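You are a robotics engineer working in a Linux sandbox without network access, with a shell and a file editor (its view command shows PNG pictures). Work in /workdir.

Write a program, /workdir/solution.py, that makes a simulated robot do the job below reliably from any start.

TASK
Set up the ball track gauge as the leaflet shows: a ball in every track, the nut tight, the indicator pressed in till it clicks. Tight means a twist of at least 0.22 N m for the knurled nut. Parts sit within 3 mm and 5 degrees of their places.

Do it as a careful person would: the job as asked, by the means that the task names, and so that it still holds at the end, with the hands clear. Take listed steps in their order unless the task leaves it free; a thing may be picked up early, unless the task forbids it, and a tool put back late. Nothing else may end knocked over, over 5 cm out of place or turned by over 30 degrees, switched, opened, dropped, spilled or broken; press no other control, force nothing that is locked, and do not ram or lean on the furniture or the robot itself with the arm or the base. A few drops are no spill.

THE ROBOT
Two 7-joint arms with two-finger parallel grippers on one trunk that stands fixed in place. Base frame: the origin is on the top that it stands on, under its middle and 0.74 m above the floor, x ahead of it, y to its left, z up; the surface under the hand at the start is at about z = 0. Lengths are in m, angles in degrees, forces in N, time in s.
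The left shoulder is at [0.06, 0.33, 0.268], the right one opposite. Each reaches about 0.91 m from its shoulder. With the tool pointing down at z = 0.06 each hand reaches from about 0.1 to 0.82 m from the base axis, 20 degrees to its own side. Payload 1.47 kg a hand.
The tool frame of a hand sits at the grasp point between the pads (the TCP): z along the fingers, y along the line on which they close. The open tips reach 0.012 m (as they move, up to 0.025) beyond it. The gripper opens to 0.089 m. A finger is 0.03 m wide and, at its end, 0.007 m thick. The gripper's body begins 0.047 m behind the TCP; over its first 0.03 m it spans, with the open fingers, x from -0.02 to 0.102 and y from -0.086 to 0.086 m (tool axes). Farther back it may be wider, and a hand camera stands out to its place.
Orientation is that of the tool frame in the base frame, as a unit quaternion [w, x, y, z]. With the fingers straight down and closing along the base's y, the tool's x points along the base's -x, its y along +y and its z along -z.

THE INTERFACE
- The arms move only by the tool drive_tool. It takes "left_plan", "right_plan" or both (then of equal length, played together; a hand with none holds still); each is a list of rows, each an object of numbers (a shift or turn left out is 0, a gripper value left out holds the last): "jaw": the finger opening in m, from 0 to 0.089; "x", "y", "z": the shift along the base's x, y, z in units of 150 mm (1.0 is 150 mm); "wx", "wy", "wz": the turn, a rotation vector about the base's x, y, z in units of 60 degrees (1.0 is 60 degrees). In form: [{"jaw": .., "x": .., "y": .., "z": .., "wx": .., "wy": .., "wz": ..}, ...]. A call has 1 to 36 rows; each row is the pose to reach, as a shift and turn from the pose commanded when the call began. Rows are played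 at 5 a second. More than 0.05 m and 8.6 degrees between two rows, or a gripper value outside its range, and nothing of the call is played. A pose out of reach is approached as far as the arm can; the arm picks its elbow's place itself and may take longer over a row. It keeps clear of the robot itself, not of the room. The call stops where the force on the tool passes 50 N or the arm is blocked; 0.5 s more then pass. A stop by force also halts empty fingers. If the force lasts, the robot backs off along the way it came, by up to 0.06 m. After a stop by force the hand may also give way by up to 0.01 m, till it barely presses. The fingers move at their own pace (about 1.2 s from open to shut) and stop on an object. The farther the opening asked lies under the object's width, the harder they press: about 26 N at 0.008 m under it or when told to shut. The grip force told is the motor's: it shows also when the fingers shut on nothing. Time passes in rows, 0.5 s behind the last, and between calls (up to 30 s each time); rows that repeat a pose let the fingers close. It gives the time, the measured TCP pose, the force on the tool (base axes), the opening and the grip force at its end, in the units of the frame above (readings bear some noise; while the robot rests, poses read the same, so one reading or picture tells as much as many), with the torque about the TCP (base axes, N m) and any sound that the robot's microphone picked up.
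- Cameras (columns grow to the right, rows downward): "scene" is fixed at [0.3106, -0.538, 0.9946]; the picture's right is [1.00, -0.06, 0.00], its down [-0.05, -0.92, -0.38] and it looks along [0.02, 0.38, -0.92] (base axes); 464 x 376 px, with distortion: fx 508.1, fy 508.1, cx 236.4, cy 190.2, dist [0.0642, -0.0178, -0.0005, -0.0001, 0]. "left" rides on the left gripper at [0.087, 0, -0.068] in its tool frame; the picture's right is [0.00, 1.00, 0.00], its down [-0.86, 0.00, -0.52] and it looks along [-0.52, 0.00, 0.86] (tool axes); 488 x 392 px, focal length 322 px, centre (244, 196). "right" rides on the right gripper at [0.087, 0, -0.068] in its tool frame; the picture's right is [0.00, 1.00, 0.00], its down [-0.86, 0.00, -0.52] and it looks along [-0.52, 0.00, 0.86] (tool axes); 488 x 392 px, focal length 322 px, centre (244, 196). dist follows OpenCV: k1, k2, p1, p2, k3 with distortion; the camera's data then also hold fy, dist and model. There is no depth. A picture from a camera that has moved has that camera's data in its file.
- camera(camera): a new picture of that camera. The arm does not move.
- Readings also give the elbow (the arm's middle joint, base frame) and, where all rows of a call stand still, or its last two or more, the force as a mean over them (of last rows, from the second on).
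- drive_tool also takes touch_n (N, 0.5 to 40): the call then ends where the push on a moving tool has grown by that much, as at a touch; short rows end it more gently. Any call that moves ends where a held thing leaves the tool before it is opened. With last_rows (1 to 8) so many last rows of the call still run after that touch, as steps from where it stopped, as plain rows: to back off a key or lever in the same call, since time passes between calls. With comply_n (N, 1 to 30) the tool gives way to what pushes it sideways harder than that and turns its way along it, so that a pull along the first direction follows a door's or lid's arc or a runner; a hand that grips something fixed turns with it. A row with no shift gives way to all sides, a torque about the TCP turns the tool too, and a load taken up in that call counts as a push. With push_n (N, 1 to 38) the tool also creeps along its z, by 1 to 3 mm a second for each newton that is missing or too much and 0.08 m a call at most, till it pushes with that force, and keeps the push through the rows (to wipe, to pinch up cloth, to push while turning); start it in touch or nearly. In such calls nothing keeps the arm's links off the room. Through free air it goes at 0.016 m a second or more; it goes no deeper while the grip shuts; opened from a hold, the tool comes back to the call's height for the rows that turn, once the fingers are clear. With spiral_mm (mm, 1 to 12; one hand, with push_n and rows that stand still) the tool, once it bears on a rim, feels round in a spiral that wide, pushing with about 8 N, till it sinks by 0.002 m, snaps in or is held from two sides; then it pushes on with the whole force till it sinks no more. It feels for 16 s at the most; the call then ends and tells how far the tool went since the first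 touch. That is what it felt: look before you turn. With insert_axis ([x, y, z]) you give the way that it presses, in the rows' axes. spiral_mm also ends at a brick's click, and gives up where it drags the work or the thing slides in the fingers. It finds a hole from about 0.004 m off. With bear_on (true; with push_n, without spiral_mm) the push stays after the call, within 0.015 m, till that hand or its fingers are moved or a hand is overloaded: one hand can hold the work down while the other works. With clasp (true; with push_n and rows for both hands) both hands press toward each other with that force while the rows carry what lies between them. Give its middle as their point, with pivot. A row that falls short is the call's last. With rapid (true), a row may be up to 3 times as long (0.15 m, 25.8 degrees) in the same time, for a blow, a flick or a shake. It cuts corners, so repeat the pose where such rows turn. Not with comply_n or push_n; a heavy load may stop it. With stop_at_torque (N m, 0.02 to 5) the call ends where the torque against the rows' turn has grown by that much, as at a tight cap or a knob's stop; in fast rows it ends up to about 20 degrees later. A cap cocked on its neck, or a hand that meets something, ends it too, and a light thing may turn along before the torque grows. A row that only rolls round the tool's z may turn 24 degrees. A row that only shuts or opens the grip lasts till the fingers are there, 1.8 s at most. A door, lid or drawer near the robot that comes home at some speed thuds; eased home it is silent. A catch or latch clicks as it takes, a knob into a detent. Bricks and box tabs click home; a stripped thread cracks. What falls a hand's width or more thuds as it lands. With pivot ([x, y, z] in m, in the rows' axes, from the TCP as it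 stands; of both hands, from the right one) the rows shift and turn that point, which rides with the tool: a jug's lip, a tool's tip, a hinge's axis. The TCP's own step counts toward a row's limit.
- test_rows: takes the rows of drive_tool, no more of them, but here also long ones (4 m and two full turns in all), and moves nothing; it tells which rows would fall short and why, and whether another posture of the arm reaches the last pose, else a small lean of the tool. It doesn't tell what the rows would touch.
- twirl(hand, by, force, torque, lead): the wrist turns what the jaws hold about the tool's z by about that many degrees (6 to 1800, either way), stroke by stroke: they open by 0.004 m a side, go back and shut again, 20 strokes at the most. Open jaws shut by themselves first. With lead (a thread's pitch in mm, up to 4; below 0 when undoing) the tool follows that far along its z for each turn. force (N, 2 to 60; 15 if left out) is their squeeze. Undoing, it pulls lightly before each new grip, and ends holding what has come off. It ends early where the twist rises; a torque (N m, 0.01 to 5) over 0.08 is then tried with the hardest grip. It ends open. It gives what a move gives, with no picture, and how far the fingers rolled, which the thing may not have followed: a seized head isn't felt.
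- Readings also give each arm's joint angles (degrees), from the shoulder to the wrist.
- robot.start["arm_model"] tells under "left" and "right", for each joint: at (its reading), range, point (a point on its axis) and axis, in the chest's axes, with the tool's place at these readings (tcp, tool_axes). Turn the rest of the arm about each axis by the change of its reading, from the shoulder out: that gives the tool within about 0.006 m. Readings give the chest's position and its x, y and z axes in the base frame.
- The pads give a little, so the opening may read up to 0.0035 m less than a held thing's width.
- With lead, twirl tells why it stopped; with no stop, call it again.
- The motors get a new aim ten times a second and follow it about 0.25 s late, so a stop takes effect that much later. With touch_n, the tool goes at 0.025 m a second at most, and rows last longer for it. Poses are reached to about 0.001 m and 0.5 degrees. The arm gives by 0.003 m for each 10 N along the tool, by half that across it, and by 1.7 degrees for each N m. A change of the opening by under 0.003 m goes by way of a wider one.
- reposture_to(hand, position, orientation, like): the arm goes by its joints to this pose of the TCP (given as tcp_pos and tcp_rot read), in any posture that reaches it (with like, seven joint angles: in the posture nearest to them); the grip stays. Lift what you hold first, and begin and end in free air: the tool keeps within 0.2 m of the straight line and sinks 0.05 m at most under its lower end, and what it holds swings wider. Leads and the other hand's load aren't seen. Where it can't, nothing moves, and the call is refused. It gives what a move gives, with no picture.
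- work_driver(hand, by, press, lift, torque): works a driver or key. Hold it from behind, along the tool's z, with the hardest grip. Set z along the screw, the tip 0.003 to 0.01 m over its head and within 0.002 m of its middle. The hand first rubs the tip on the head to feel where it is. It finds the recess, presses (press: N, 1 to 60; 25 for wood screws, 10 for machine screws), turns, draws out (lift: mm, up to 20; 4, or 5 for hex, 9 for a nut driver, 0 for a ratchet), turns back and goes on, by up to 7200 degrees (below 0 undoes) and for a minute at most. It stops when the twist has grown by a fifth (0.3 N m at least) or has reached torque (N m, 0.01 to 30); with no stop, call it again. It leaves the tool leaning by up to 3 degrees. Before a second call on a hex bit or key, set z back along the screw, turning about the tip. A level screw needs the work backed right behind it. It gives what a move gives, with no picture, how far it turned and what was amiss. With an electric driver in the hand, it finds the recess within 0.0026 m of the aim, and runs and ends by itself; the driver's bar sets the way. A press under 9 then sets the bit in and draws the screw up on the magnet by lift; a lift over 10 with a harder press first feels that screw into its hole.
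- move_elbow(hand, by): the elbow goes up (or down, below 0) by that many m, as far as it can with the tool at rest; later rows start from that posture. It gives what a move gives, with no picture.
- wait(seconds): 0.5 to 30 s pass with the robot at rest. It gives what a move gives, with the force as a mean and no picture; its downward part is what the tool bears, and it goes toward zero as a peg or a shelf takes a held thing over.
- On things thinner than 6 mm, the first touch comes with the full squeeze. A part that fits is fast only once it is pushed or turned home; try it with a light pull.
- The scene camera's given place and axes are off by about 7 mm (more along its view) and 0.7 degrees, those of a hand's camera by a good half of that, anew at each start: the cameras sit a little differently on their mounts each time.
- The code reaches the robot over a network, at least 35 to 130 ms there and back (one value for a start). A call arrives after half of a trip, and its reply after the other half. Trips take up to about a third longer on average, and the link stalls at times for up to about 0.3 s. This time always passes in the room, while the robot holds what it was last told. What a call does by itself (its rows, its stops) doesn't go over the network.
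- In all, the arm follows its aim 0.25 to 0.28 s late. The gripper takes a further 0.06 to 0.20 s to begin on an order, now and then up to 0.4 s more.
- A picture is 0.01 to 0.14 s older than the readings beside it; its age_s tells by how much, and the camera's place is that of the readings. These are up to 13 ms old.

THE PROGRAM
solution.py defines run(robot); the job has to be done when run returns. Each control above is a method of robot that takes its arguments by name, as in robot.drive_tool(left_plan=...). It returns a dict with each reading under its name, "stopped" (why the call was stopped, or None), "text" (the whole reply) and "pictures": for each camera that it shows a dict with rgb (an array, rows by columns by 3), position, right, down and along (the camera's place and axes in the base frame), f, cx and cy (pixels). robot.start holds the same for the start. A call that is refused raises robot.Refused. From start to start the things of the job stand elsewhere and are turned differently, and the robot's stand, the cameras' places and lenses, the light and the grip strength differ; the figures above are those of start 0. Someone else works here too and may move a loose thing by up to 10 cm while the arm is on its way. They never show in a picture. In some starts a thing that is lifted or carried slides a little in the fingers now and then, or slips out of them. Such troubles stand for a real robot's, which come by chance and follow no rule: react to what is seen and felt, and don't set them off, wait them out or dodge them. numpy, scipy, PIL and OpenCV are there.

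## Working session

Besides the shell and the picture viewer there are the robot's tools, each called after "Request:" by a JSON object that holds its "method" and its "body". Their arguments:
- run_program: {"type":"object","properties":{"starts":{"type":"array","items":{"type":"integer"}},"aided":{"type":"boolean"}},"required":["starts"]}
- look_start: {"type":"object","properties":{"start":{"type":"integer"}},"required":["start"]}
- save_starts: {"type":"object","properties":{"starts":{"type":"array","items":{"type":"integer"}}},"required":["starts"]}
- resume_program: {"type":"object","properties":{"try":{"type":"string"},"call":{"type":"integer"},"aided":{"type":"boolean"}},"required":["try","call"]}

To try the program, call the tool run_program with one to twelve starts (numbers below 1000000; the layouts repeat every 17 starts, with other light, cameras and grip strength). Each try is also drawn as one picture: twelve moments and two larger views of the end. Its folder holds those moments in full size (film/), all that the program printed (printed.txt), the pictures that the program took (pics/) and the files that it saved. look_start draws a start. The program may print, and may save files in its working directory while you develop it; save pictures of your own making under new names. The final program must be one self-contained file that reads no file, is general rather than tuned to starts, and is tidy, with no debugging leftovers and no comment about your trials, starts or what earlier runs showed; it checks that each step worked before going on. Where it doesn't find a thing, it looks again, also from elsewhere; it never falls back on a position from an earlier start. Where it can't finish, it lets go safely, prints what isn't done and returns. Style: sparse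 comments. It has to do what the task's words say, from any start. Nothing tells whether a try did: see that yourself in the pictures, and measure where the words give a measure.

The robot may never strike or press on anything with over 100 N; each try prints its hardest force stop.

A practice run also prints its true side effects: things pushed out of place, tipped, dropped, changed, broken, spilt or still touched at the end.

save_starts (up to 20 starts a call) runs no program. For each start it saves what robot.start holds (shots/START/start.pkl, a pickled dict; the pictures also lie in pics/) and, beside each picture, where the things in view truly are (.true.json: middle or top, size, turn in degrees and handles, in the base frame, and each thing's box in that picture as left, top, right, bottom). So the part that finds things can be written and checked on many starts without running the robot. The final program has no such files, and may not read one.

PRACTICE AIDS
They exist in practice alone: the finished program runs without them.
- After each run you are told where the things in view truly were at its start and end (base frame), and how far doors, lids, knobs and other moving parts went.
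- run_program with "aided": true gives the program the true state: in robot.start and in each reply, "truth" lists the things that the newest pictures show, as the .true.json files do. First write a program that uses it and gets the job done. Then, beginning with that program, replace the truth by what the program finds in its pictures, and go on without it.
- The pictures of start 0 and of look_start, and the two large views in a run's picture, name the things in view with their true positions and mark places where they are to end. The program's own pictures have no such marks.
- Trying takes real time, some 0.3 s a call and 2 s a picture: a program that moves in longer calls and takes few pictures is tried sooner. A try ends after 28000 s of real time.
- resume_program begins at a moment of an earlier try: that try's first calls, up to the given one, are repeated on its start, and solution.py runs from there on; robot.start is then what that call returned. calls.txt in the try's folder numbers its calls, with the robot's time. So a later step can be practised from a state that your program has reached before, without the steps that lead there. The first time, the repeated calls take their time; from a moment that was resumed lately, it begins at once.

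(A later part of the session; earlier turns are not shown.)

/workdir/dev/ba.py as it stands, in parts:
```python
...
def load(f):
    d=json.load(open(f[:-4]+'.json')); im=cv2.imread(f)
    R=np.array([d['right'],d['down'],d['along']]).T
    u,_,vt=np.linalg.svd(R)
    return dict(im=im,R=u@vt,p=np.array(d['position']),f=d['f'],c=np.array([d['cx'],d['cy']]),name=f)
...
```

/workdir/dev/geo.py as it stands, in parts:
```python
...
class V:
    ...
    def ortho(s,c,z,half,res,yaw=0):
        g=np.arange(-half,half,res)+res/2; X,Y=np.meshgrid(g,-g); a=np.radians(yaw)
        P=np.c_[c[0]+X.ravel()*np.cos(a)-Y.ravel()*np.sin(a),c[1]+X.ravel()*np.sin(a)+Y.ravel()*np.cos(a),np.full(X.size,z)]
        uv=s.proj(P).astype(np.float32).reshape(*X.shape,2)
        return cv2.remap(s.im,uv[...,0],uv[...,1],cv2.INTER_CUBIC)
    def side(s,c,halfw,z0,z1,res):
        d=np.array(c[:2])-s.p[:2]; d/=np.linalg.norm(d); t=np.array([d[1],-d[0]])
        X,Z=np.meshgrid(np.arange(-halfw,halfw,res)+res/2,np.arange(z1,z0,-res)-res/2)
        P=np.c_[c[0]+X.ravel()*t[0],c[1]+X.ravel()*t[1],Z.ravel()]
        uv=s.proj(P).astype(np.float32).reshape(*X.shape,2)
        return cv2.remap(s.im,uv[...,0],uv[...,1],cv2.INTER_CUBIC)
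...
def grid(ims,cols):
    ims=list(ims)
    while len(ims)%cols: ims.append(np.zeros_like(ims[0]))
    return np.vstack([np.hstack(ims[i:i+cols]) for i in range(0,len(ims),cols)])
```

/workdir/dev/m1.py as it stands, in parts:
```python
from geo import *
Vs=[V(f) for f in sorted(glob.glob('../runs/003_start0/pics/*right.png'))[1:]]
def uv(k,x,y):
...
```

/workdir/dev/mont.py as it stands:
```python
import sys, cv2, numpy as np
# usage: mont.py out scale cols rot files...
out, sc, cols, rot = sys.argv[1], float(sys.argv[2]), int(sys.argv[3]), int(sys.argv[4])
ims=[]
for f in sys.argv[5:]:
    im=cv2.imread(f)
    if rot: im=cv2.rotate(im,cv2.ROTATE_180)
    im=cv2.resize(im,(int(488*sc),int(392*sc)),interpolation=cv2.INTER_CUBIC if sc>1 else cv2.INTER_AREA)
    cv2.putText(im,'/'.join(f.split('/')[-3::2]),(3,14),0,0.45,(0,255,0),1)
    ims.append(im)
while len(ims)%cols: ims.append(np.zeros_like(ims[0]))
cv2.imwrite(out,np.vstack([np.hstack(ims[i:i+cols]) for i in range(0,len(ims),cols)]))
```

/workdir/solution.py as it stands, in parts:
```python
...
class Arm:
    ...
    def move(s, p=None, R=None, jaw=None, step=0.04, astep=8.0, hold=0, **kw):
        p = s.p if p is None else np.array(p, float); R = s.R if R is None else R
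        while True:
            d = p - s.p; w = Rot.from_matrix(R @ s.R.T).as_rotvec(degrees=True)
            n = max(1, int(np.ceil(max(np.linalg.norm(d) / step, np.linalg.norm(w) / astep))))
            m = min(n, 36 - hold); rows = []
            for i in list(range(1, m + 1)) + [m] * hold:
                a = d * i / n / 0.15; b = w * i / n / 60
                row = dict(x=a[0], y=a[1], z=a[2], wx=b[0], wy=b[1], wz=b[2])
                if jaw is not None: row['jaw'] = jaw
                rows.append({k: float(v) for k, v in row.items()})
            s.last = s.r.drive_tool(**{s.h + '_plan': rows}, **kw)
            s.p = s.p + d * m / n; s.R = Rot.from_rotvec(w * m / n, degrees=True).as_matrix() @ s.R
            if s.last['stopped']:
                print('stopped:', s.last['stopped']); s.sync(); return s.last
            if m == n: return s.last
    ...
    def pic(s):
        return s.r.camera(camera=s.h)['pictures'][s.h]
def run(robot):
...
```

```bash
cd /workdir/dev; cat > m2.py <<'EOF'
from geo import *
Vs=[V(f) for f in sorted(glob.glob('../runs/003_start0/pics/*right.png'))[1:]]
G=np.array([0.3233,-0.1545,0])
def ticks(im,half,res,z0=None,z1=None):
    im=(255*(im/255.)**0.65).astype(np.uint8)
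    for k in range(-50,100,10):
        x=int((k*1e-3+half)/res); cv2.line(im,(x,0),(x,im.shape[0]),(0,160,0),1)
        y=int(((z1 if z1 else half)-k*1e-3)/res); cv2.line(im,(0,y),(im.shape[1],y),(0,160,0),1); cv2.putText(im,str(k),(0,y),0,.4,(0,255,0))
    return im
a=[ticks(Vs[1].ortho(G,0.044,0.045,0.00012,-45),.045,.00012),ticks(Vs[4].ortho(G,0.044,0.045,0.00012,-45),.045,.00012)]
cv2.imwrite('../view/a.png',grid(a,2))
b=[ticks(Vs[k].side(c,0.035,-0.005,0.065,0.00014),.035,.00014,-.005,.065) for k,c in ((13,(0.2127,-0.0233)),(16,(0.2213,0.1197)),(13,(0.076,-0.0405)),(8,(0.4519,-0.1812)),(9,(0.4487,-0.4026)))]
b.append(ticks(Vs[8].side(G,0.035,0.025,0.095,0.00014),.035,.00014,.025,.095))
cv2.imwrite('../view/b.png',grid([x[:500,:500] for x in b],3))
EOF
python3 m2.py
```

```text
(no output)
```

View /workdir/view/a.png

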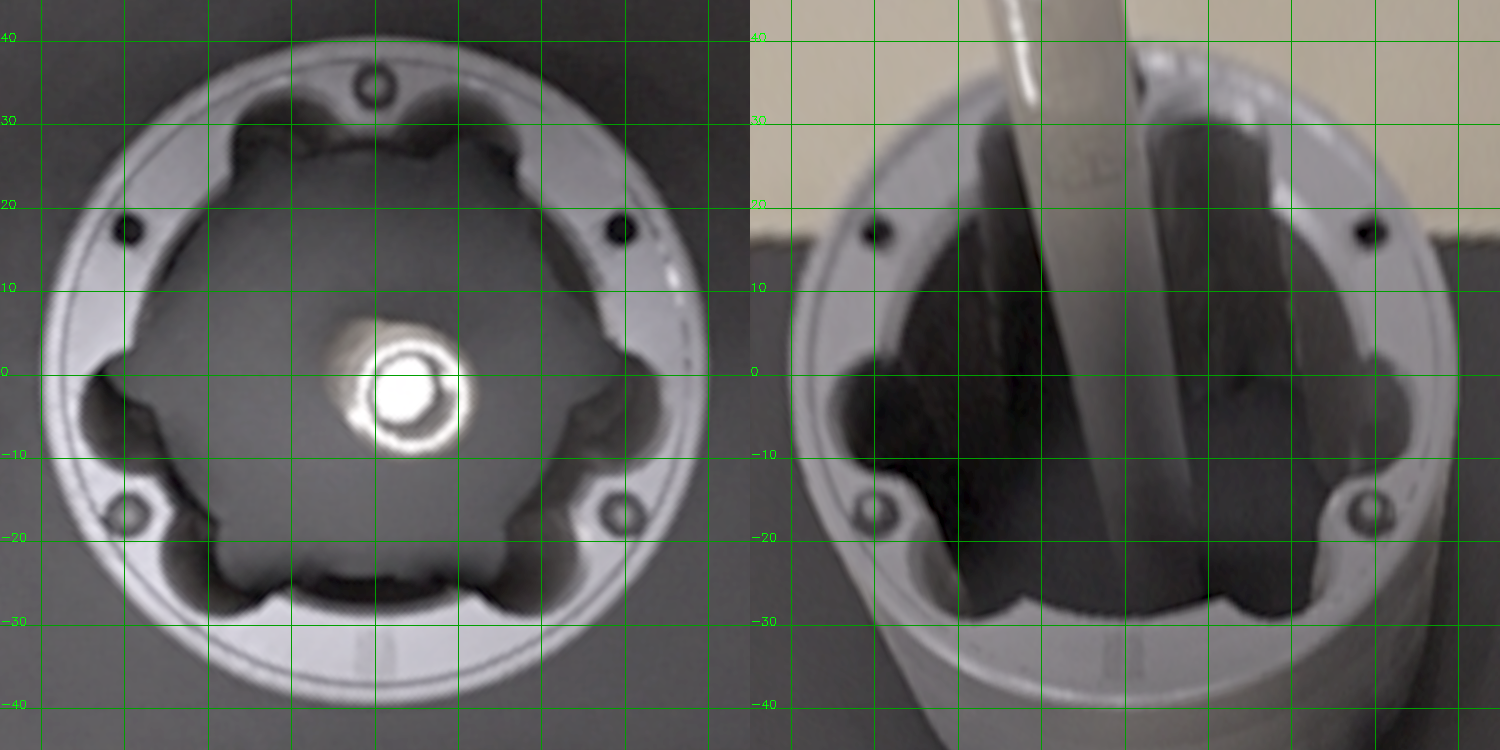

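View /workdir/view/b.png

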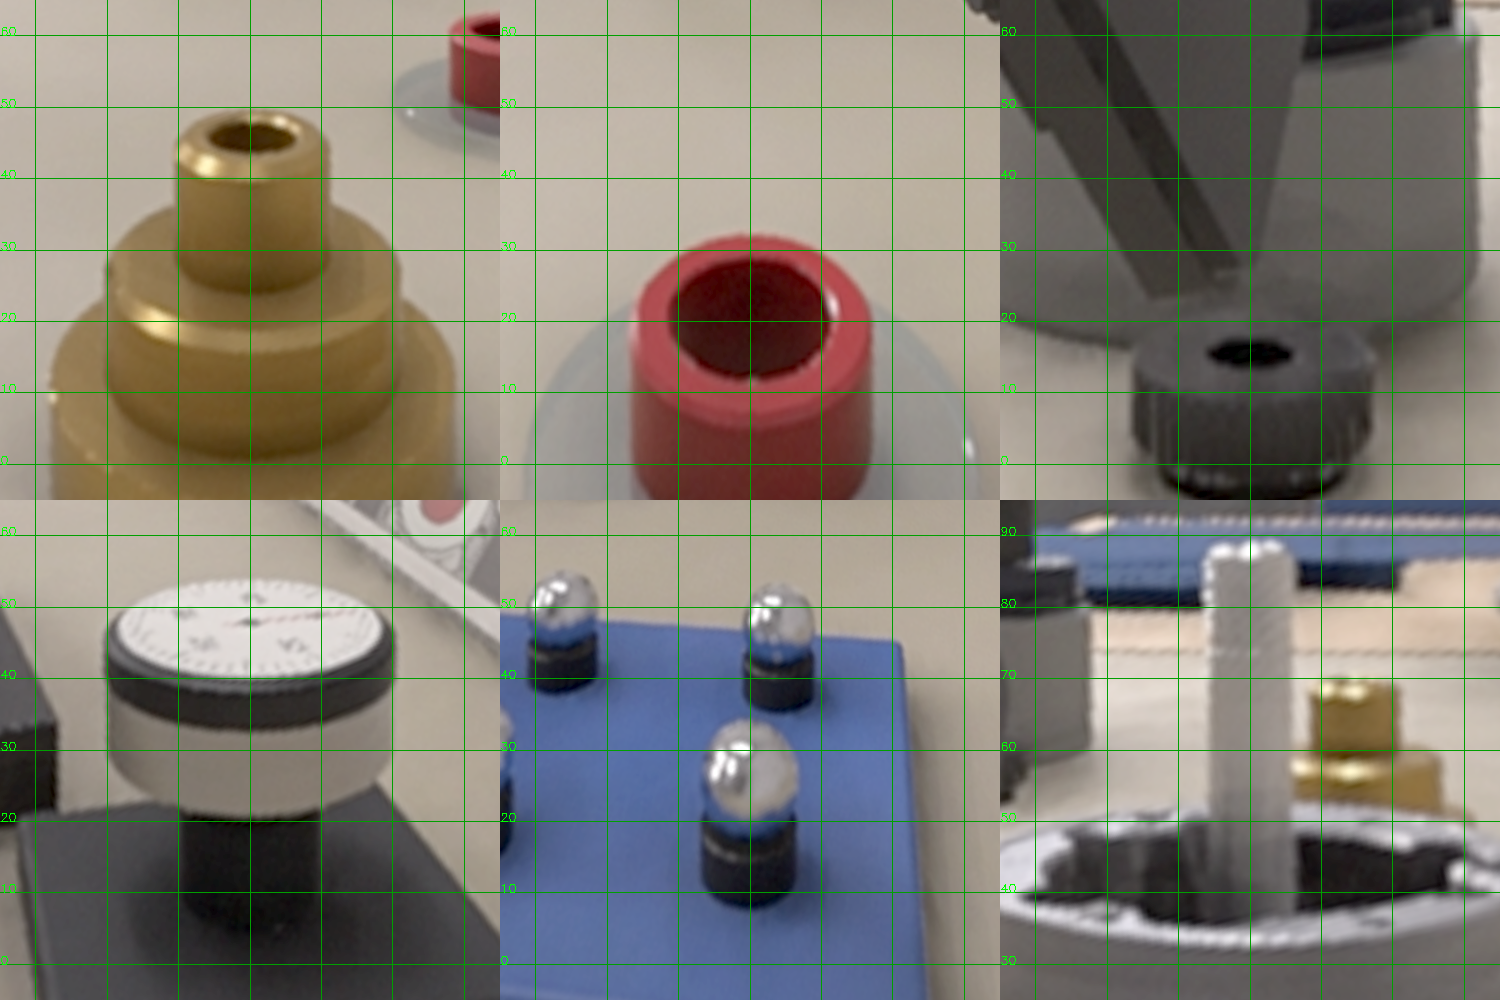

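```bash
cd /workdir; cat > dev/lib0.py <<'EOF'
import numpy as np, cv2, pickle
from scipy.spatial.transform import Rotation as Rot

def q2R(q): return Rot.from_quat([q[1], q[2], q[3], q[0]]).as_matrix()
def R2q(R):
    x, y, z, w = Rot.from_matrix(R).as_quat(); return [float(w), float(x), float(y), float(z)]
def down(yaw, pitch=0.0):
    return Rot.from_euler('z', yaw, degrees=True).as_matrix() @ Rot.from_euler('y', 180 - pitch, degrees=True).as_matrix()
CAM = np.array([0.087, 0, -0.068]); ALONG = np.array([-0.5168, 0, 0.8561])

class Arm:
    def __init__(s, robot, hand):
        s.r, s.h = robot, hand
        s.last = robot.start
    def pos(s): return np.array(s.last[s.h + '_tcp_pos'])
    def rot(s): return q2R(s.last[s.h + '_tcp_rot'])
    def rows(s, d, w, step=0.04, astep=8.0, hold=0, jaw=None):
        n = max(1, int(np.ceil(max(np.linalg.norm(d) / step, np.linalg.norm(w) / astep))))
        rows = []
        for i in list(range(1, n + 1)) + [n] * hold:
            a = np.array(d) * i / n / 0.15; b = np.array(w) * i / n / 60
            row = dict(x=a[0], y=a[1], z=a[2], wx=b[0], wy=b[1], wz=b[2])
            if jaw is not None: row['jaw'] = jaw
            rows.append({k: float(v) for k, v in row.items()})
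        return rows
    def shift(s, d=(0, 0, 0), w=(0, 0, 0), jaw=None, step=0.04, astep=8.0, hold=0, **kw):
        s.last = s.r.drive_tool(**{s.h + '_plan': s.rows(d, w, step, astep, hold, jaw)}, **kw)
        if s.last['stopped']: print('stopped:', s.last['stopped'])
        return s.last
    def move(s, p=None, R=None, hold=2, **kw):
        d = np.zeros(3) if p is None else np.array(p, float) - s.pos()
        w = np.zeros(3) if R is None else Rot.from_matrix(R @ s.rot().T).as_rotvec(degrees=True)
        return s.shift(d, w, hold=hold, **kw)
    def exact(s, p, R, **kw):
        s.move(p, R, **kw)
        for _ in range(3):
            if np.linalg.norm(s.pos() - p) < 0.0003: break
            s.move(p, R, hold=1)
    def look_at(s, target, dist, yaw, pitch):
        R = down(yaw, pitch)
        p = np.array(target) - dist * (R @ ALONG) - R @ CAM
        return p, R
    def pic(s):
        s.last = s.r.camera(camera=s.h)
        return s.last['pictures'][s.h]
    def say(s, tag=''):
        L = s.last; h = s.h
        std = ('clock', 'left_', 'right_', 'chest', 'left joints', 'right joints')
        extra = [l for l in L['text'].split('\n') if not l.startswith(std)]
        print(tag, 't', L['clock'], 'p', L[h + '_tcp_pos'], 'F', L[h + '_wrist_force'], 'M', L[h + '_moment'], 'w', L[h + '_gripper_width'], 'g', L[h + '_grip_force'], *extra)
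EOF
cat > dev/e3.py <<'EOF'
def run(robot):
    L = Arm(robot, 'left'); Rr = Arm(robot, 'right')
    L.move([0.25, 0.25, 0.35]); L.move([0.25, 0.15, 0.16], down(0), hold=0); L.say('settle')
    for i in range(3):
        L.last = robot.wait(seconds=0.5); L.say('settle')
    for d in (0.0005, 0.0005, 0.0005, -0.0005, -0.0005, -0.0005):
        L.shift([d, 0, 0]); L.say('step')
    print(robot.camera(camera='left').keys())
    tip = np.array([0.25, 0.15, 0.15])
    Rr.move([0.3, -0.25, 0.33], down(90))
    p, R = Rr.look_at(tip, 0.2, 90, 55); Rr.move(p, R); Rr.say(); Rr.pic()
    L.shift(jaw=0.014, hold=5); L.say(); Rr.pic(); L.pic()
    L.move(None, down(-90)); L.say(); print(L.last['left_tcp_rot']); Rr.pic()
    L.shift(jaw=0.034, hold=5); L.say(); Rr.pic(); L.pic()
    L.shift(jaw=0.089, hold=5); L.say(); Rr.pic()
    L.move([0.3, 0.3, 0.3])
    p, R = Rr.look_at([0, 0, 0.1], 0.3, 120, 45); Rr.move(p, R); Rr.say(); Rr.pic()
    p, R = Rr.look_at([0, 0, 0.1], 0.3, 170, 20); Rr.move(p, R); Rr.say(); Rr.pic()
    rows = Rr.rows(np.array([0.0, 0.0, 0.02]) - Rr.pos(), [0, 0, 0], step=0.03)
    r = robot.test_rows(right_plan=rows); print(r)
    try:
        r = robot.test_rows(right_plan=[dict(x=0.5, z=0.5)]); print(r)
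    except robot.Refused as e: print('refused', e)
EOF
cat dev/lib0.py dev/e3.py > solution.py
```

```text
(no output)
```

Request:
{"method": "run_program", "body": {"starts": [0]}}

```text
start 0: the program crashed; ended at 23 s after 18 calls; force stops 0; side effects: none; picture: runs/004_start0/film.png
truly, at the start (base frame, m): gauge cone middle [0.213, -0.023, 0.023], turned -111.0 degrees; steel ball middle [0.373, -0.365, 0.025], turned -115.0 degrees; steel ball middle [0.411, -0.383, 0.025], turned -115.0 degrees; steel ball middle [0.449, -0.401, 0.025], turned -115.0 degrees; steel ball middle [0.39, -0.327, 0.025], turned -115.0 degrees; steel ball middle [0.428, -0.345, 0.025], turned -115.0 degrees; steel ball middle [0.466, -0.362, 0.025], turned -115.0 degrees; ball cover middle [0.221, 0.121, 0.011], turned -133.0 degrees; knurled nut middle [0.077, -0.04, 0.008], turned -146.0 degrees; round indicator middle [0.452, -0.18, 0.031], turned -50.0 degrees; leaflet middle [0.534, 0.002, 0.133], turned -50.0 degrees; indicator stand middle [0.452, -0.18, 0.013], turned -50.0 degrees; ball stand middle [0.419, -0.364, 0.01], turned -25.0 degrees
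truly, at the end (base frame, m): gauge cone middle [0.213, -0.023, 0.023], turned -111.0 degrees; steel ball middle [0.373, -0.365, 0.025], turned -115.0 degrees; steel ball middle [0.411, -0.383, 0.025], turned -115.0 degrees; steel ball middle [0.449, -0.401, 0.025], turned -115.0 degrees; steel ball middle [0.39, -0.327, 0.025], turned -115.0 degrees; steel ball middle [0.428, -0.345, 0.025], turned -115.0 degrees; steel ball middle [0.466, -0.362, 0.025], turned -115.0 degrees; ball cover middle [0.221, 0.121, 0.011], turned -133.0 degrees; knurled nut middle [0.077, -0.04, 0.008], turned -146.0 degrees; round indicator middle [0.452, -0.18, 0.031], turned -50.0 degrees; leaflet middle [0.534, 0.002, 0.133], turned -50.0 degrees; indicator stand middle [0.452, -0.18, 0.013], turned -50.0 degrees
settle t 4.7 p [0.2503, 0.1544, 0.1604] F [0.5, -0.5, 0.1] M [0.0, 0.02, -0.01] w 0.0887 g 0.0
settle t 5.8 p [0.2504, 0.1546, 0.1602] F [-0.4, 0.1, -0.4] M [0.0, -0.01, 0.02] w 0.0887 g 0.2
settle t 6.9 p [0.2504, 0.1545, 0.1602] F [-0.4, -0.7, -0.1] M [-0.01, 0.02, -0.01] w 0.0887 g 0.1
settle t 8.0 p [0.2504, 0.1546, 0.1602] F [-0.1, 0.1, -0.1] M [0.0, -0.03, 0.02] w 0.0887 g 0.1
step t 8.9 p [0.2515, 0.1533, 0.1602] F [-0.6, -0.5, 0.2] M [-0.01, 0.02, 0.01] w 0.0887 g 0.1
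step t 9.7 p [0.2515, 0.1533, 0.1604] F [-0.3, -0.2, -0.4] M [0.01, 0.03, -0.02] w 0.0887 g 0.1
step t 10.5 p [0.2515, 0.1525, 0.1601] F [-0.5, 0.1, 0.1] M [-0.01, -0.01, -0.01] w 0.0887 g 0.0
step t 11.4 p [0.2516, 0.1525, 0.1602] F [0.0, 0.3, -0.1] M [-0.01, -0.02, 0.01] w 0.0887 g 0.1
step t 12.2 p [0.2516, 0.1525, 0.1601] F [0.1, -0.2, 0.2] M [0.0, 0.01, -0.01] w 0.0887 g 0.1
step t 13.0 p [0.2505, 0.1526, 0.1603] F [-0.3, -0.4, -0.5] M [-0.04, 0.0, -0.01] w 0.0887 g 0.1
dict_keys(['stopped', 'text', 'taken', 'pictures'])
 t 19.4 p [0.2521, 0.0555, 0.195] F [-0.8, -0.8, 0.1] M [-0.01, 0.0, 0.02] w 0.0888 g 0.1
 t 22.4 p [0.2506, 0.1526, 0.1602] F [0.9, -0.1, 0.1] M [-0.03, 0.0, -0.02] w 0.0135 g 0.1
Traceback (most recent call last):
  File "solution.py", line 63, in run
    L.move(None, down(-90)); L.say(); print(L.last['left_tcp_rot']); Rr.pic()
    ~~~~~~^^^^^^^^^^^^^^^^^
  File "solution.py", line 32, in move
    w = np.zeros(3) if R is None else Rot.from_matrix(R @ s.rot().T).as_rotvec(degrees=True)
                                                          ~~~~~^^
  File "solution.py", line 16, in rot
    def rot(s): return q2R(s.last[s.h + '_tcp_rot'])
                           ~~~~~~^^^^^^^^^^^^^^^^^^
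KeyError: 'left_tcp_rot'
```

```bash
cd /workdir; python3 - <<'EOF'
s=open('dev/lib0.py').read()
s=s.replace("""        s.last = s.r.camera(camera=s.h)
        return s.last['pictures'][s.h]""","""        return s.r.camera(camera=s.h)['pictures'][s.h]""")
s=s.replace("""        s.last = robot.start
""","""        s.last = robot.start
        s.sync()
    def sync(s): s.p, s.R = s.pos(), s.rot()
    def err(s): return np.round((s.pos() - s.p) * 1e3, 1), np.round(Rot.from_matrix(s.rot() @ s.R.T).as_rotvec(degrees=True), 2)
""")
s=s.replace("""        if s.last['stopped']: print('stopped:', s.last['stopped'])
""","""        s.p = s.p + d; s.R = Rot.from_rotvec(w, degrees=True).as_matrix() @ s.R
        if s.last['stopped']: print('stopped:', s.last['stopped']); s.sync()
""")
s=s.replace("np.array(p, float) - s.pos()","np.array(p, float) - s.p").replace("Rot.from_matrix(R @ s.rot().T)","Rot.from_matrix(R @ s.R.T)")
open('dev/lib0.py','w').write(s)
EOF
cat > dev/e3.py <<'EOF'
def run(robot):
    L = Arm(robot, 'left'); Rr = Arm(robot, 'right')
    L.move([0.25, 0.25, 0.35], down(0)); print(*L.err()); L.move([0.25, 0.15, 0.16], down(0), hold=0); print(*L.err())
    for d in ([0.02,0,0],[-0.02,0,0],[0,0.02,0],[0,-0.02,0],[0,0,0.02],[0,0,-0.02],[0,0,-0.04],[0,0,0.04]):
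        L.shift(d); print(d, *L.err())
    for k in range(6):
        L.shift(); print('still', *L.err())
    tip = np.array([0.25, 0.15, 0.15])
    Rr.move([0.3, -0.25, 0.33], down(90)); print(*Rr.err())
    p, R = Rr.look_at(tip, 0.2, 90, 55); Rr.move(p, R); print(*Rr.err()); Rr.pic()
    L.shift(jaw=0.014, hold=5); L.say(); Rr.pic(); L.pic()
    L.move(None, down(-90)); L.say(); print(L.last['left_tcp_rot'], *L.err()); Rr.pic()
    L.shift(jaw=0.034, hold=5); L.say(); Rr.pic(); L.pic()
    L.shift(jaw=0.089, hold=5); L.say(); Rr.pic()
    L.move([0.3, 0.3, 0.3]); print(*L.err())
    p, R = Rr.look_at([0, 0, 0.1], 0.3, 120, 45); Rr.move(p, R); print(*Rr.err()); Rr.say(); Rr.pic()
    p, R = Rr.look_at([0, 0, 0.1], 0.3, 170, 20); Rr.move(p, R); print(*Rr.err()); Rr.say(); Rr.pic()
    rows = Rr.rows(np.array([0.0, 0.0, 0.02]) - Rr.pos(), [0, 0, 0], step=0.03)
    r = robot.test_rows(right_plan=rows); print(r)
    try:
        r = robot.test_rows(right_plan=[dict(x=0.5, z=0.5)]); print(r)
    except robot.Refused as e: print('refused', e)
    P = np.array([0.32, -0.15, 0.14]); R = down(45)
    Rr.move(P + [0, 0, 0.05], R); print(*Rr.err())
    rng = np.random.default_rng(0)
    for k in range(4):
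        T = P + rng.normal(size=3) * [0.02, 0.02, 0.003]
        Rr.move(T); print('to', *Rr.err())
        for j in range(5):
            Rr.shift((T - Rr.pos()) * 0.8); print('   ', np.round((Rr.pos() - T) * 1e3, 1), *Rr.err())
EOF
cat dev/lib0.py dev/e3.py > solution.py
```

```text
(no output)
```

Request:
{"method": "run_program", "body": {"starts": [0]}}

```text
start 0: the program ran to its end; ended at 69 s after 61 calls; force stops 0; side effects: pressed on wallx- with the arm or base; picture: runs/005_start0/film.png
truly, at the start (base frame, m): gauge cone middle [0.213, -0.023, 0.023], turned -111.0 degrees; steel ball middle [0.373, -0.365, 0.025], turned -115.0 degrees; steel ball middle [0.411, -0.383, 0.025], turned -115.0 degrees; steel ball middle [0.449, -0.401, 0.025], turned -115.0 degrees; steel ball middle [0.39, -0.327, 0.025], turned -115.0 degrees; steel ball middle [0.428, -0.345, 0.025], turned -115.0 degrees; steel ball middle [0.466, -0.362, 0.025], turned -115.0 degrees; ball cover middle [0.221, 0.121, 0.011], turned -133.0 degrees; knurled nut middle [0.077, -0.04, 0.008], turned -146.0 degrees; round indicator middle [0.452, -0.18, 0.031], turned -50.0 degrees; leaflet middle [0.534, 0.002, 0.133], turned -50.0 degrees; indicator stand middle [0.452, -0.18, 0.013], turned -50.0 degrees; ball stand middle [0.419, -0.364, 0.01], turned -25.0 degrees
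truly, at the end (base frame, m): gauge cone middle [0.213, -0.023, 0.023], turned -111.0 degrees; steel ball middle [0.373, -0.365, 0.025], turned -115.0 degrees; steel ball middle [0.411, -0.383, 0.025], turned -115.0 degrees; steel ball middle [0.449, -0.401, 0.025], turned -115.0 degrees; steel ball middle [0.39, -0.327, 0.025], turned -115.0 degrees; steel ball middle [0.428, -0.345, 0.025], turned -115.0 degrees; steel ball middle [0.466, -0.362, 0.025], turned -115.0 degrees; ball cover middle [0.221, 0.121, 0.011], turned -133.0 degrees; knurled nut middle [0.077, -0.04, 0.008], turned -146.0 degrees; round indicator middle [0.452, -0.18, 0.031], turned -50.0 degrees; indicator stand middle [0.452, -0.18, 0.013], turned -50.0 degrees; ball stand middle [0.419, -0.364, 0.01], turned -25.0 degrees; leaflet middle [0.534, 0.002, 0.133], turned -50.0 degrees
ing outside); the commanded pose is now the measured one
[0. 0. 0.] [0. 0. 0.]
 t 38.7 p [0.2223, 0.0182, 0.1934] F [-0.7, 0.7, 1.0] M [-0.06, -0.03, 0.01] w 0.0888 g 0.0 the left forearm leant on something, up to 62 N hardest press of base, trunk or arm so far: 184 N stops so far: 3 stopped in row 3 (left hand): the arm was blocked (forearm on something outside); the commanded pose is now the measured one
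[ 2.8 -0.4  0. ] [ 0.05 -0.   -0.26]
 t 42.0 p [0.1294, -0.0227, 0.2542] F [-0.2, -0.3, -0.5] M [0.0, 0.02, -0.01] w 0.0888 g 0.1 the left forearm leant on something, up to 26 N hardest press of base, trunk or arm so far: 184 N stops so far: 3
{'stopped': None, 'text': 'right hand would fall short: row 3, 4, 5, 6, 7, 8, 9 (row 3: joint 1 at its end (1 is at the shoulder); short by 0.005 m and 0.0 degrees; no clear posture reaches the last pose from here)', 'right hand would fall short': 'row 3, 4, 5, 6, 7, 8, 9 (row 3: joint 1 at its end (1 is at the shoulder); short by 0.005 m and 0.0 degrees; no clear posture reaches the last pose from here)', 'pictures': {}}
{'stopped': None, 'text': 'every row is in reach', 'every row is in reach': '', 'pictures': {}}
[1.2 0.9 0.9] [-0.27 -0.24 -0.08]
to [-2.2 -1.6 -0.1] [-0.38 -0.28 -0.08]
    [ 1.8  0.3 -0. ] [ 0.  -0.9 -0.1] [-0.38 -0.28 -0.08]
    [0.6 0.1 1.3] [ 0.2 -0.8  1.2] [-0.38 -0.28 -0.08]
    [-0.1  1.3  0.2] [0.  0.5 1.1] [-0.38 -0.28 -0.08]
    [ 0.7  0.1 -0.1] [0.7 0.4 0.9] [-0.27 -0.24 -0.08]
    [ 0.6  0.2 -0.1] [1.2 0.6 0.8] [-0.27 -0.24 -0.08]
to [0.7 0.5 0.3] [-0.38 -0.28 -0.08]
    [-0.5  0.7 -0.9] [ 0.1  1.1 -0.6] [-0.27 -0.24 -0.08]
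    [0.4 0.4 0.3] [ 0.6  1.4 -0.1] [-0.27 -0.24 -0.08]
    [ 0.5 -0.6  0.1] [ 1.   0.7 -0.1] [-0.27 -0.24 -0.08]
    [ 0.6 -0.7  0.1] [1.5 0.2 0. ] [-0.27 -0.24 -0.08]
    [ 0.6  0.2 -0.9] [ 2.   0.5 -0.9] [-0.38 -0.28 -0.08]
to [ 0.8 -0.7 -1.4] [-0.38 -0.28 -0.08]
    [-0.5  0.7  0.5] [ 0.2  0.1 -0.6] [-0.27 -0.24 -0.08]
    [-0.4  0.6  0.4] [-0.1  0.5 -0.3] [-0.27 -0.24 -0.08]
    [ 0.4 -0.6  0.6] [ 0.4 -0.3  0.2] [-0.27 -0.24 -0.08]
    [0.4 0.6 0.6] [0.7 0.4 0.7] [-0.38 -0.28 -0.08]
    [ 0.6 -0.8 -0.6] [ 1.3 -0.5  0. ] [-0.27 -0.24 -0.08]
to [-1.7  0.2 -0.3] [-0.27 -0.24 -0.08]
    [ 0.2  0.3 -0.1] [-1.1  0.4 -0.4] [-0.27 -0.24  0.03]
    [ 0.3  0.1 -0.1] [-0.9  0.4 -0.5] [-0.32 -0.13 -0.08]
    [ 0.3  0.1 -0.1] [-0.6  0.5 -0.6] [-0.27 -0.24 -0.08]
    [ 1.4 -1.   0.7] [ 0.7 -0.6  0.1] [-0.27 -0.24 -0.08]
    [0.3 0.1 0.7] [ 0.7 -0.3  0.7] [-0.32 -0.13 -0.08]
```

```bash
cd /workdir; head -32 runs/005_start0/printed.txt | cut -c1-400; ls runs/005_start0/pics/*.png; python3 dev/mont.py view/a.png 1.2 3 1 $(ls runs/005_start0/pics/*.png | tail -9)
```

```text
[-0.3 -2.7 -0.2] [-0.    0.    0.11]
[0.2 1.6 0. ] [0.23 0.11 0.  ]
[0.02, 0, 0] [ 0.9  1.4 -0.3] [-0.    0.11  0.11]
[-0.02, 0, 0] [0.3 0.7 0.5] [ 0.   -0.11  0.  ]
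[0, 0.02, 0] [-0.7 -1.4 -0.1] [-0.11  0.   -0.  ]
[0, -0.02, 0] [-0.7 -0.8 -0.1] [0.11 0.   0.  ]
[0, 0, 0.02] [-0.5  0.   0.2] [-0.11 -0.11 -0.  ]
[0, 0, -0.02] [-0.5 -0.8 -0.5] [0.11 0.11 0.  ]
[0, 0, -0.04] [ 0.8 -0.1  1.9] [0.11 0.11 0.  ]
[0, 0, 0.04] [-0.1  3.1  1.6] [ 0.   -0.11  0.  ]
still [0.7 2.7 1.3] [0. 0. 0.]
still [0.7 2.7 1.3] [0. 0. 0.]
still [0.7 2.7 1.3] [0. 0. 0.]
still [0.7 2.7 1.3] [0. 0. 0.]
still [0.7 2.7 1.3] [0. 0. 0.]
still [0.7 2.7 1.3] [0. 0. 0.]
[ 0.1 -0.3  0.2] [-0.08 -0.08  0.08]
[-1.1 -1.5 -1. ] [0.02 0.07 0.04]
 t 25.7 p [0.2508, 0.1527, 0.1612] F [-0.1, -0.4, 0.9] M [0.01, 0.01, -0.02] w 0.0137 g 0.1
stopped: stopped in row 11 (left hand): the arm was blocked (forearm on something outside); the commanded pose is now the measured one
 t 29.3 p [0.2467, 0.1586, 0.1524] F [0.3, -0.6, -0.1] M [-0.01, 0.02, 0.0] w 0.0137 g 0.0 the left forearm leant on something, up to 186 N hardest press of base, trunk or arm so far: 184 N stops so far: 1 stopped in row 11 (left hand): the arm was blocked (forearm on something outside); the commanded pose is now the measured one
[-0.009, 0.566, 0.824, 0.013] [0. 0. 0.] [0. 0. 0.]
 t 31.7 p [0.2469, 0.1586, 0.1527] F [-0.1, -0.7, 0.3] M [-0.02, -0.02, 0.01] w 0.0334 g 0.1 the left forearm leant on something, up to 23 N hardest press of base, trunk or arm so far: 184 N stops so far: 1
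 t 34.6 p [0.2468, 0.1587, 0.1527] F [0.6, -0.5, 0.6] M [0.0, -0.01, 0.05] w 0.0888 g 0.1 the left forearm leant on something, up to 6 N hardest press of base, trunk or arm so far: 184 N stops so far: 1
stopped: stopped in row 2 (left hand): the arm was blocked (forearm on something outside); the commanded pose is now the measured one
[0. 0. 0.] [0. 0. 0.]
stopped: stopped in row 3 (left hand): the arm was blocked (forearm on something outside); the commanded pose is now the measured one
[0. 0. 0.] [0. 0. 0.]
 t 38.7 p [0.2223, 0.0182, 0.1934] F [-0.7, 0.7, 1.0] M [-0.06, -0.03, 0.01] w 0.0888 g 0.0 the left forearm leant on something, up to 62 N hardest press of base, trunk or arm so far: 184 N stops so far: 3 stopped in row 3 (left hand): the arm was blocked (forearm on something outside); the commanded pose is now the measured one
[ 2.8 -0.4  0. ] [ 0.05 -0.   -0.26]
 t 42.0 p [0.1294, -0.0227, 0.2542] F [-0.2, -0.3, -0.5] M [0.0, 0.02, -0.01] w 0.0888 g 0.1 the left forearm leant on something, up to 26 N hardest press of base, trunk or arm so far: 184 N stops so far: 3
{'stopped': None, 'text': 'right hand would fall short: row 3, 4, 5, 6, 7, 8, 9 (row 3: joint 1 at its end (1 is at the shoulder); short by 0.005 m and 0.0 degrees; no clear posture reaches the last pose from here)', 'right hand would fall short': 'row 3, 4, 5, 6, 7, 8, 9 (row 3: joint 1 at its end (1 is at the shoulder); short by 0.005 m and 0.0 degrees; no clear posture reaches the last pose fro
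runs/005_start0/pics/000_left.png
runs/005_start0/pics/000_right.png
runs/005_start0/pics/000_scene.png
runs/005_start0/pics/022_right.png
runs/005_start0/pics/025_right.png
runs/005_start0/pics/026_left.png
runs/005_start0/pics/028_right.png
runs/005_start0/pics/031_right.png
runs/005_start0/pics/032_left.png
runs/005_start0/pics/034_right.png
runs/005_start0/pics/038_right.png
runs/005_start0/pics/040_right.png
```

View /workdir/view/a.png

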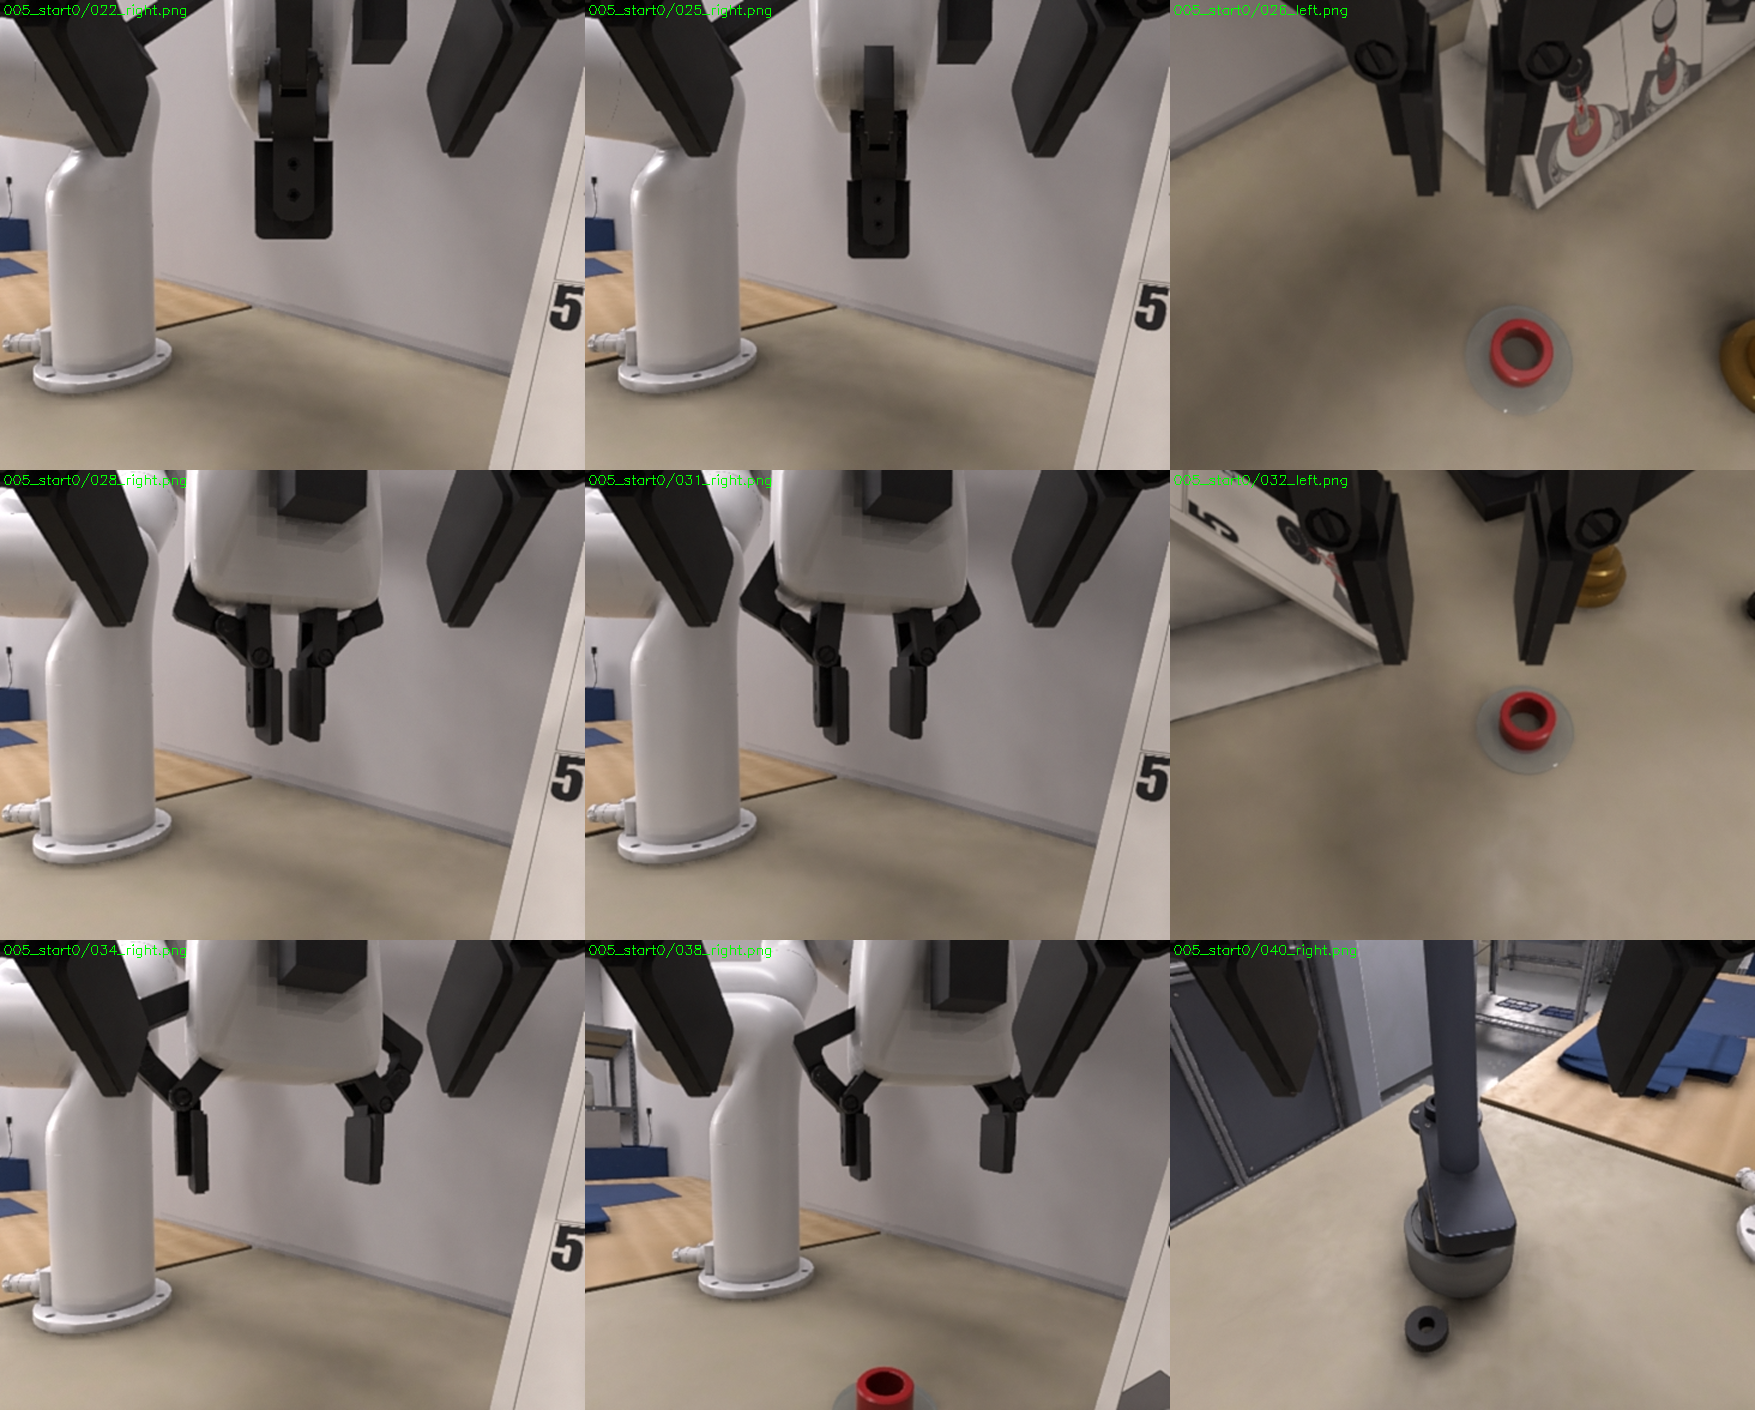

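View /workdir/runs/005_start0/film.png

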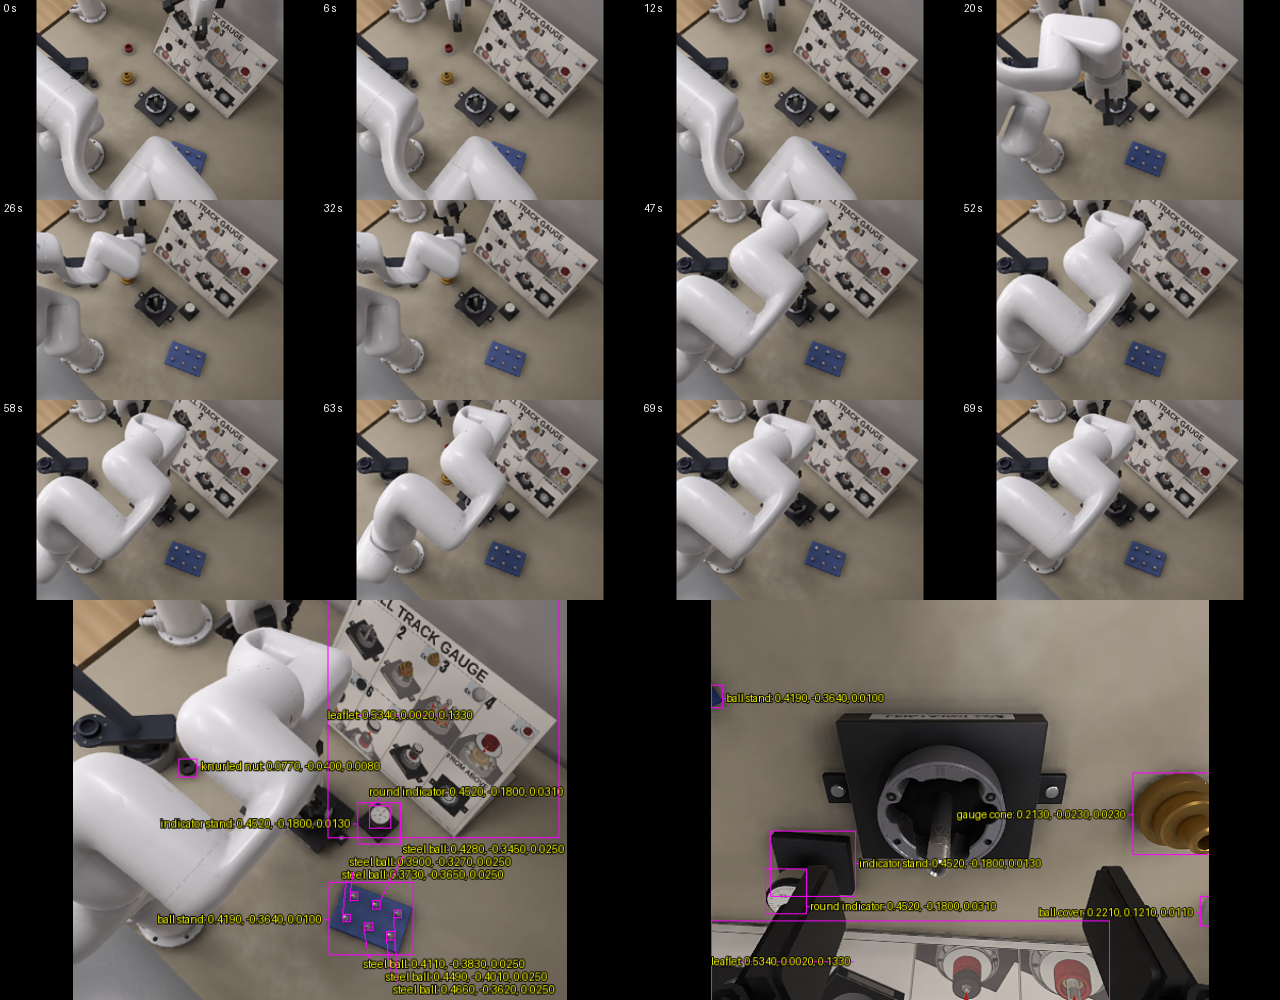

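```bash
cd /workdir/dev; cat > m3.py <<'EOF'
import pickle, numpy as np, cv2, json
from geo import grid
ims=[]
for s in (1,8,16,13,6,3):
    p=pickle.load(open(f'../shots/{s}/start.pkl','rb'))['pictures']['scene']
    res=0.004; X,Y=np.meshgrid(np.arange(-.6,1.4,res),np.arange(1,-1.2,-res))
    R=np.array([p['right'],p['down'],p['along']]).T
    q=(np.stack([X,Y,0*X],-1)-p['position'])@R
    n=q[...,:2]/q[...,2:]; r2=(n**2).sum(-1,keepdims=True); d=p.get('dist',[0,0])
    uv=(n*(1+d[0]*np.minimum(r2,2)+d[1]*np.minimum(r2,2)**2)*p['f']+[p['cx'],p['cy']]).astype(np.float32); uv[q[...,2]<0]=-10
    im=cv2.remap(p['rgb'][:,:,::-1].copy(),uv[...,0],uv[...,1],cv2.INTER_LINEAR)
    for k in np.arange(-1.2,1.4,.2):
        x=int((k+.6)/res); y=int((1-k)/res); cv2.line(im,(x,0),(x,999),(0,200,0) if abs(k)>.01 else (0,0,255),1); cv2.line(im,(0,y),(999,y),(0,200,0) if abs(k)>.01 else (0,0,255),1)
    for b in (.33,-.33): cv2.circle(im,(int(.66/res),int((1-b)/res)),4,(255,0,0),-1)
    cv2.putText(im,str(s),(5,25),0,.9,(0,255,255),2); ims.append(im)
cv2.imwrite('../view/a.png',grid(ims,3))
for s in range(17):
    T={}
    for c in ('scene','left','right'):
        for t in json.load(open(f'../shots/{s}/pics/000_{c}.true.json'))['things']: T.setdefault(t['name'],set()).add(tuple(t['centre']))
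    print(s,{n.split()[-1]:round(min(np.hypot(c[0]-.06,c[1]+.33) for c in v),3) for n,v in T.items() if 'stand' not in n and n!='leaflet'})
EOF
python3 m3.py
```

```text
0 {'cone': np.float64(0.343), 'ball': np.float64(0.315), 'cover': np.float64(0.479), 'nut': np.float64(0.29), 'indicator': np.float64(0.42)}
1 {'cone': np.float64(0.257), 'ball': np.float64(0.28), 'cover': np.float64(0.421), 'nut': np.float64(0.161), 'indicator': np.float64(0.43)}
2 {'cone': np.float64(0.253), 'ball': np.float64(0.134), 'cover': np.float64(0.406), 'nut': np.float64(0.292), 'indicator': np.float64(0.301)}
3 {'cone': np.float64(0.192), 'ball': np.float64(0.24), 'cover': np.float64(0.432), 'nut': np.float64(0.224), 'indicator': np.float64(0.372)}
4 {'ball': np.float64(0.278), 'cover': np.float64(0.428), 'nut': np.float64(0.265), 'indicator': np.float64(0.389)}
5 {'ball': np.float64(0.13), 'cover': np.float64(0.521), 'indicator': np.float64(0.258)}
6 {'ball': np.float64(0.173), 'cover': np.float64(0.536), 'nut': np.float64(0.471), 'indicator': np.float64(0.307)}
7 {'cone': np.float64(0.164), 'ball': np.float64(0.212), 'cover': np.float64(0.417), 'nut': np.float64(0.282), 'indicator': np.float64(0.468)}
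8 {'cone': np.float64(0.324), 'ball': np.float64(0.143), 'cover': np.float64(0.54), 'nut': np.float64(0.409), 'indicator': np.float64(0.297)}
9 {'cone': np.float64(0.219), 'ball': np.float64(0.158), 'cover': np.float64(0.392), 'nut': np.float64(0.414), 'indicator': np.float64(0.304)}
10 {'cone': np.float64(0.172), 'ball': np.float64(0.244), 'cover': np.float64(0.414), 'nut': np.float64(0.287), 'indicator': np.float64(0.467)}
11 {'cone': np.float64(0.18), 'ball': np.float64(0.223), 'cover': np.float64(0.355), 'indicator': np.float64(0.461)}
12 {'cone': np.float64(0.237), 'ball': np.float64(0.207), 'cover': np.float64(0.45), 'nut': np.float64(0.329), 'indicator': np.float64(0.45)}
13 {'cone': np.float64(0.324), 'ball': np.float64(0.114), 'cover': np.float64(0.428), 'nut': np.float64(0.396), 'indicator': np.float64(0.352)}
14 {'cone': np.float64(0.264), 'ball': np.float64(0.175), 'cover': np.float64(0.541), 'nut': np.float64(0.403), 'indicator': np.float64(0.311)}
15 {'cone': np.float64(0.214), 'ball': np.float64(0.155), 'cover': np.float64(0.496), 'nut': np.float64(0.388), 'indicator': np.float64(0.31)}
16 {'cone': np.float64(0.212), 'cover': np.float64(0.558), 'nut': np.float64(0.424), 'indicator': np.float64(0.39)}
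```

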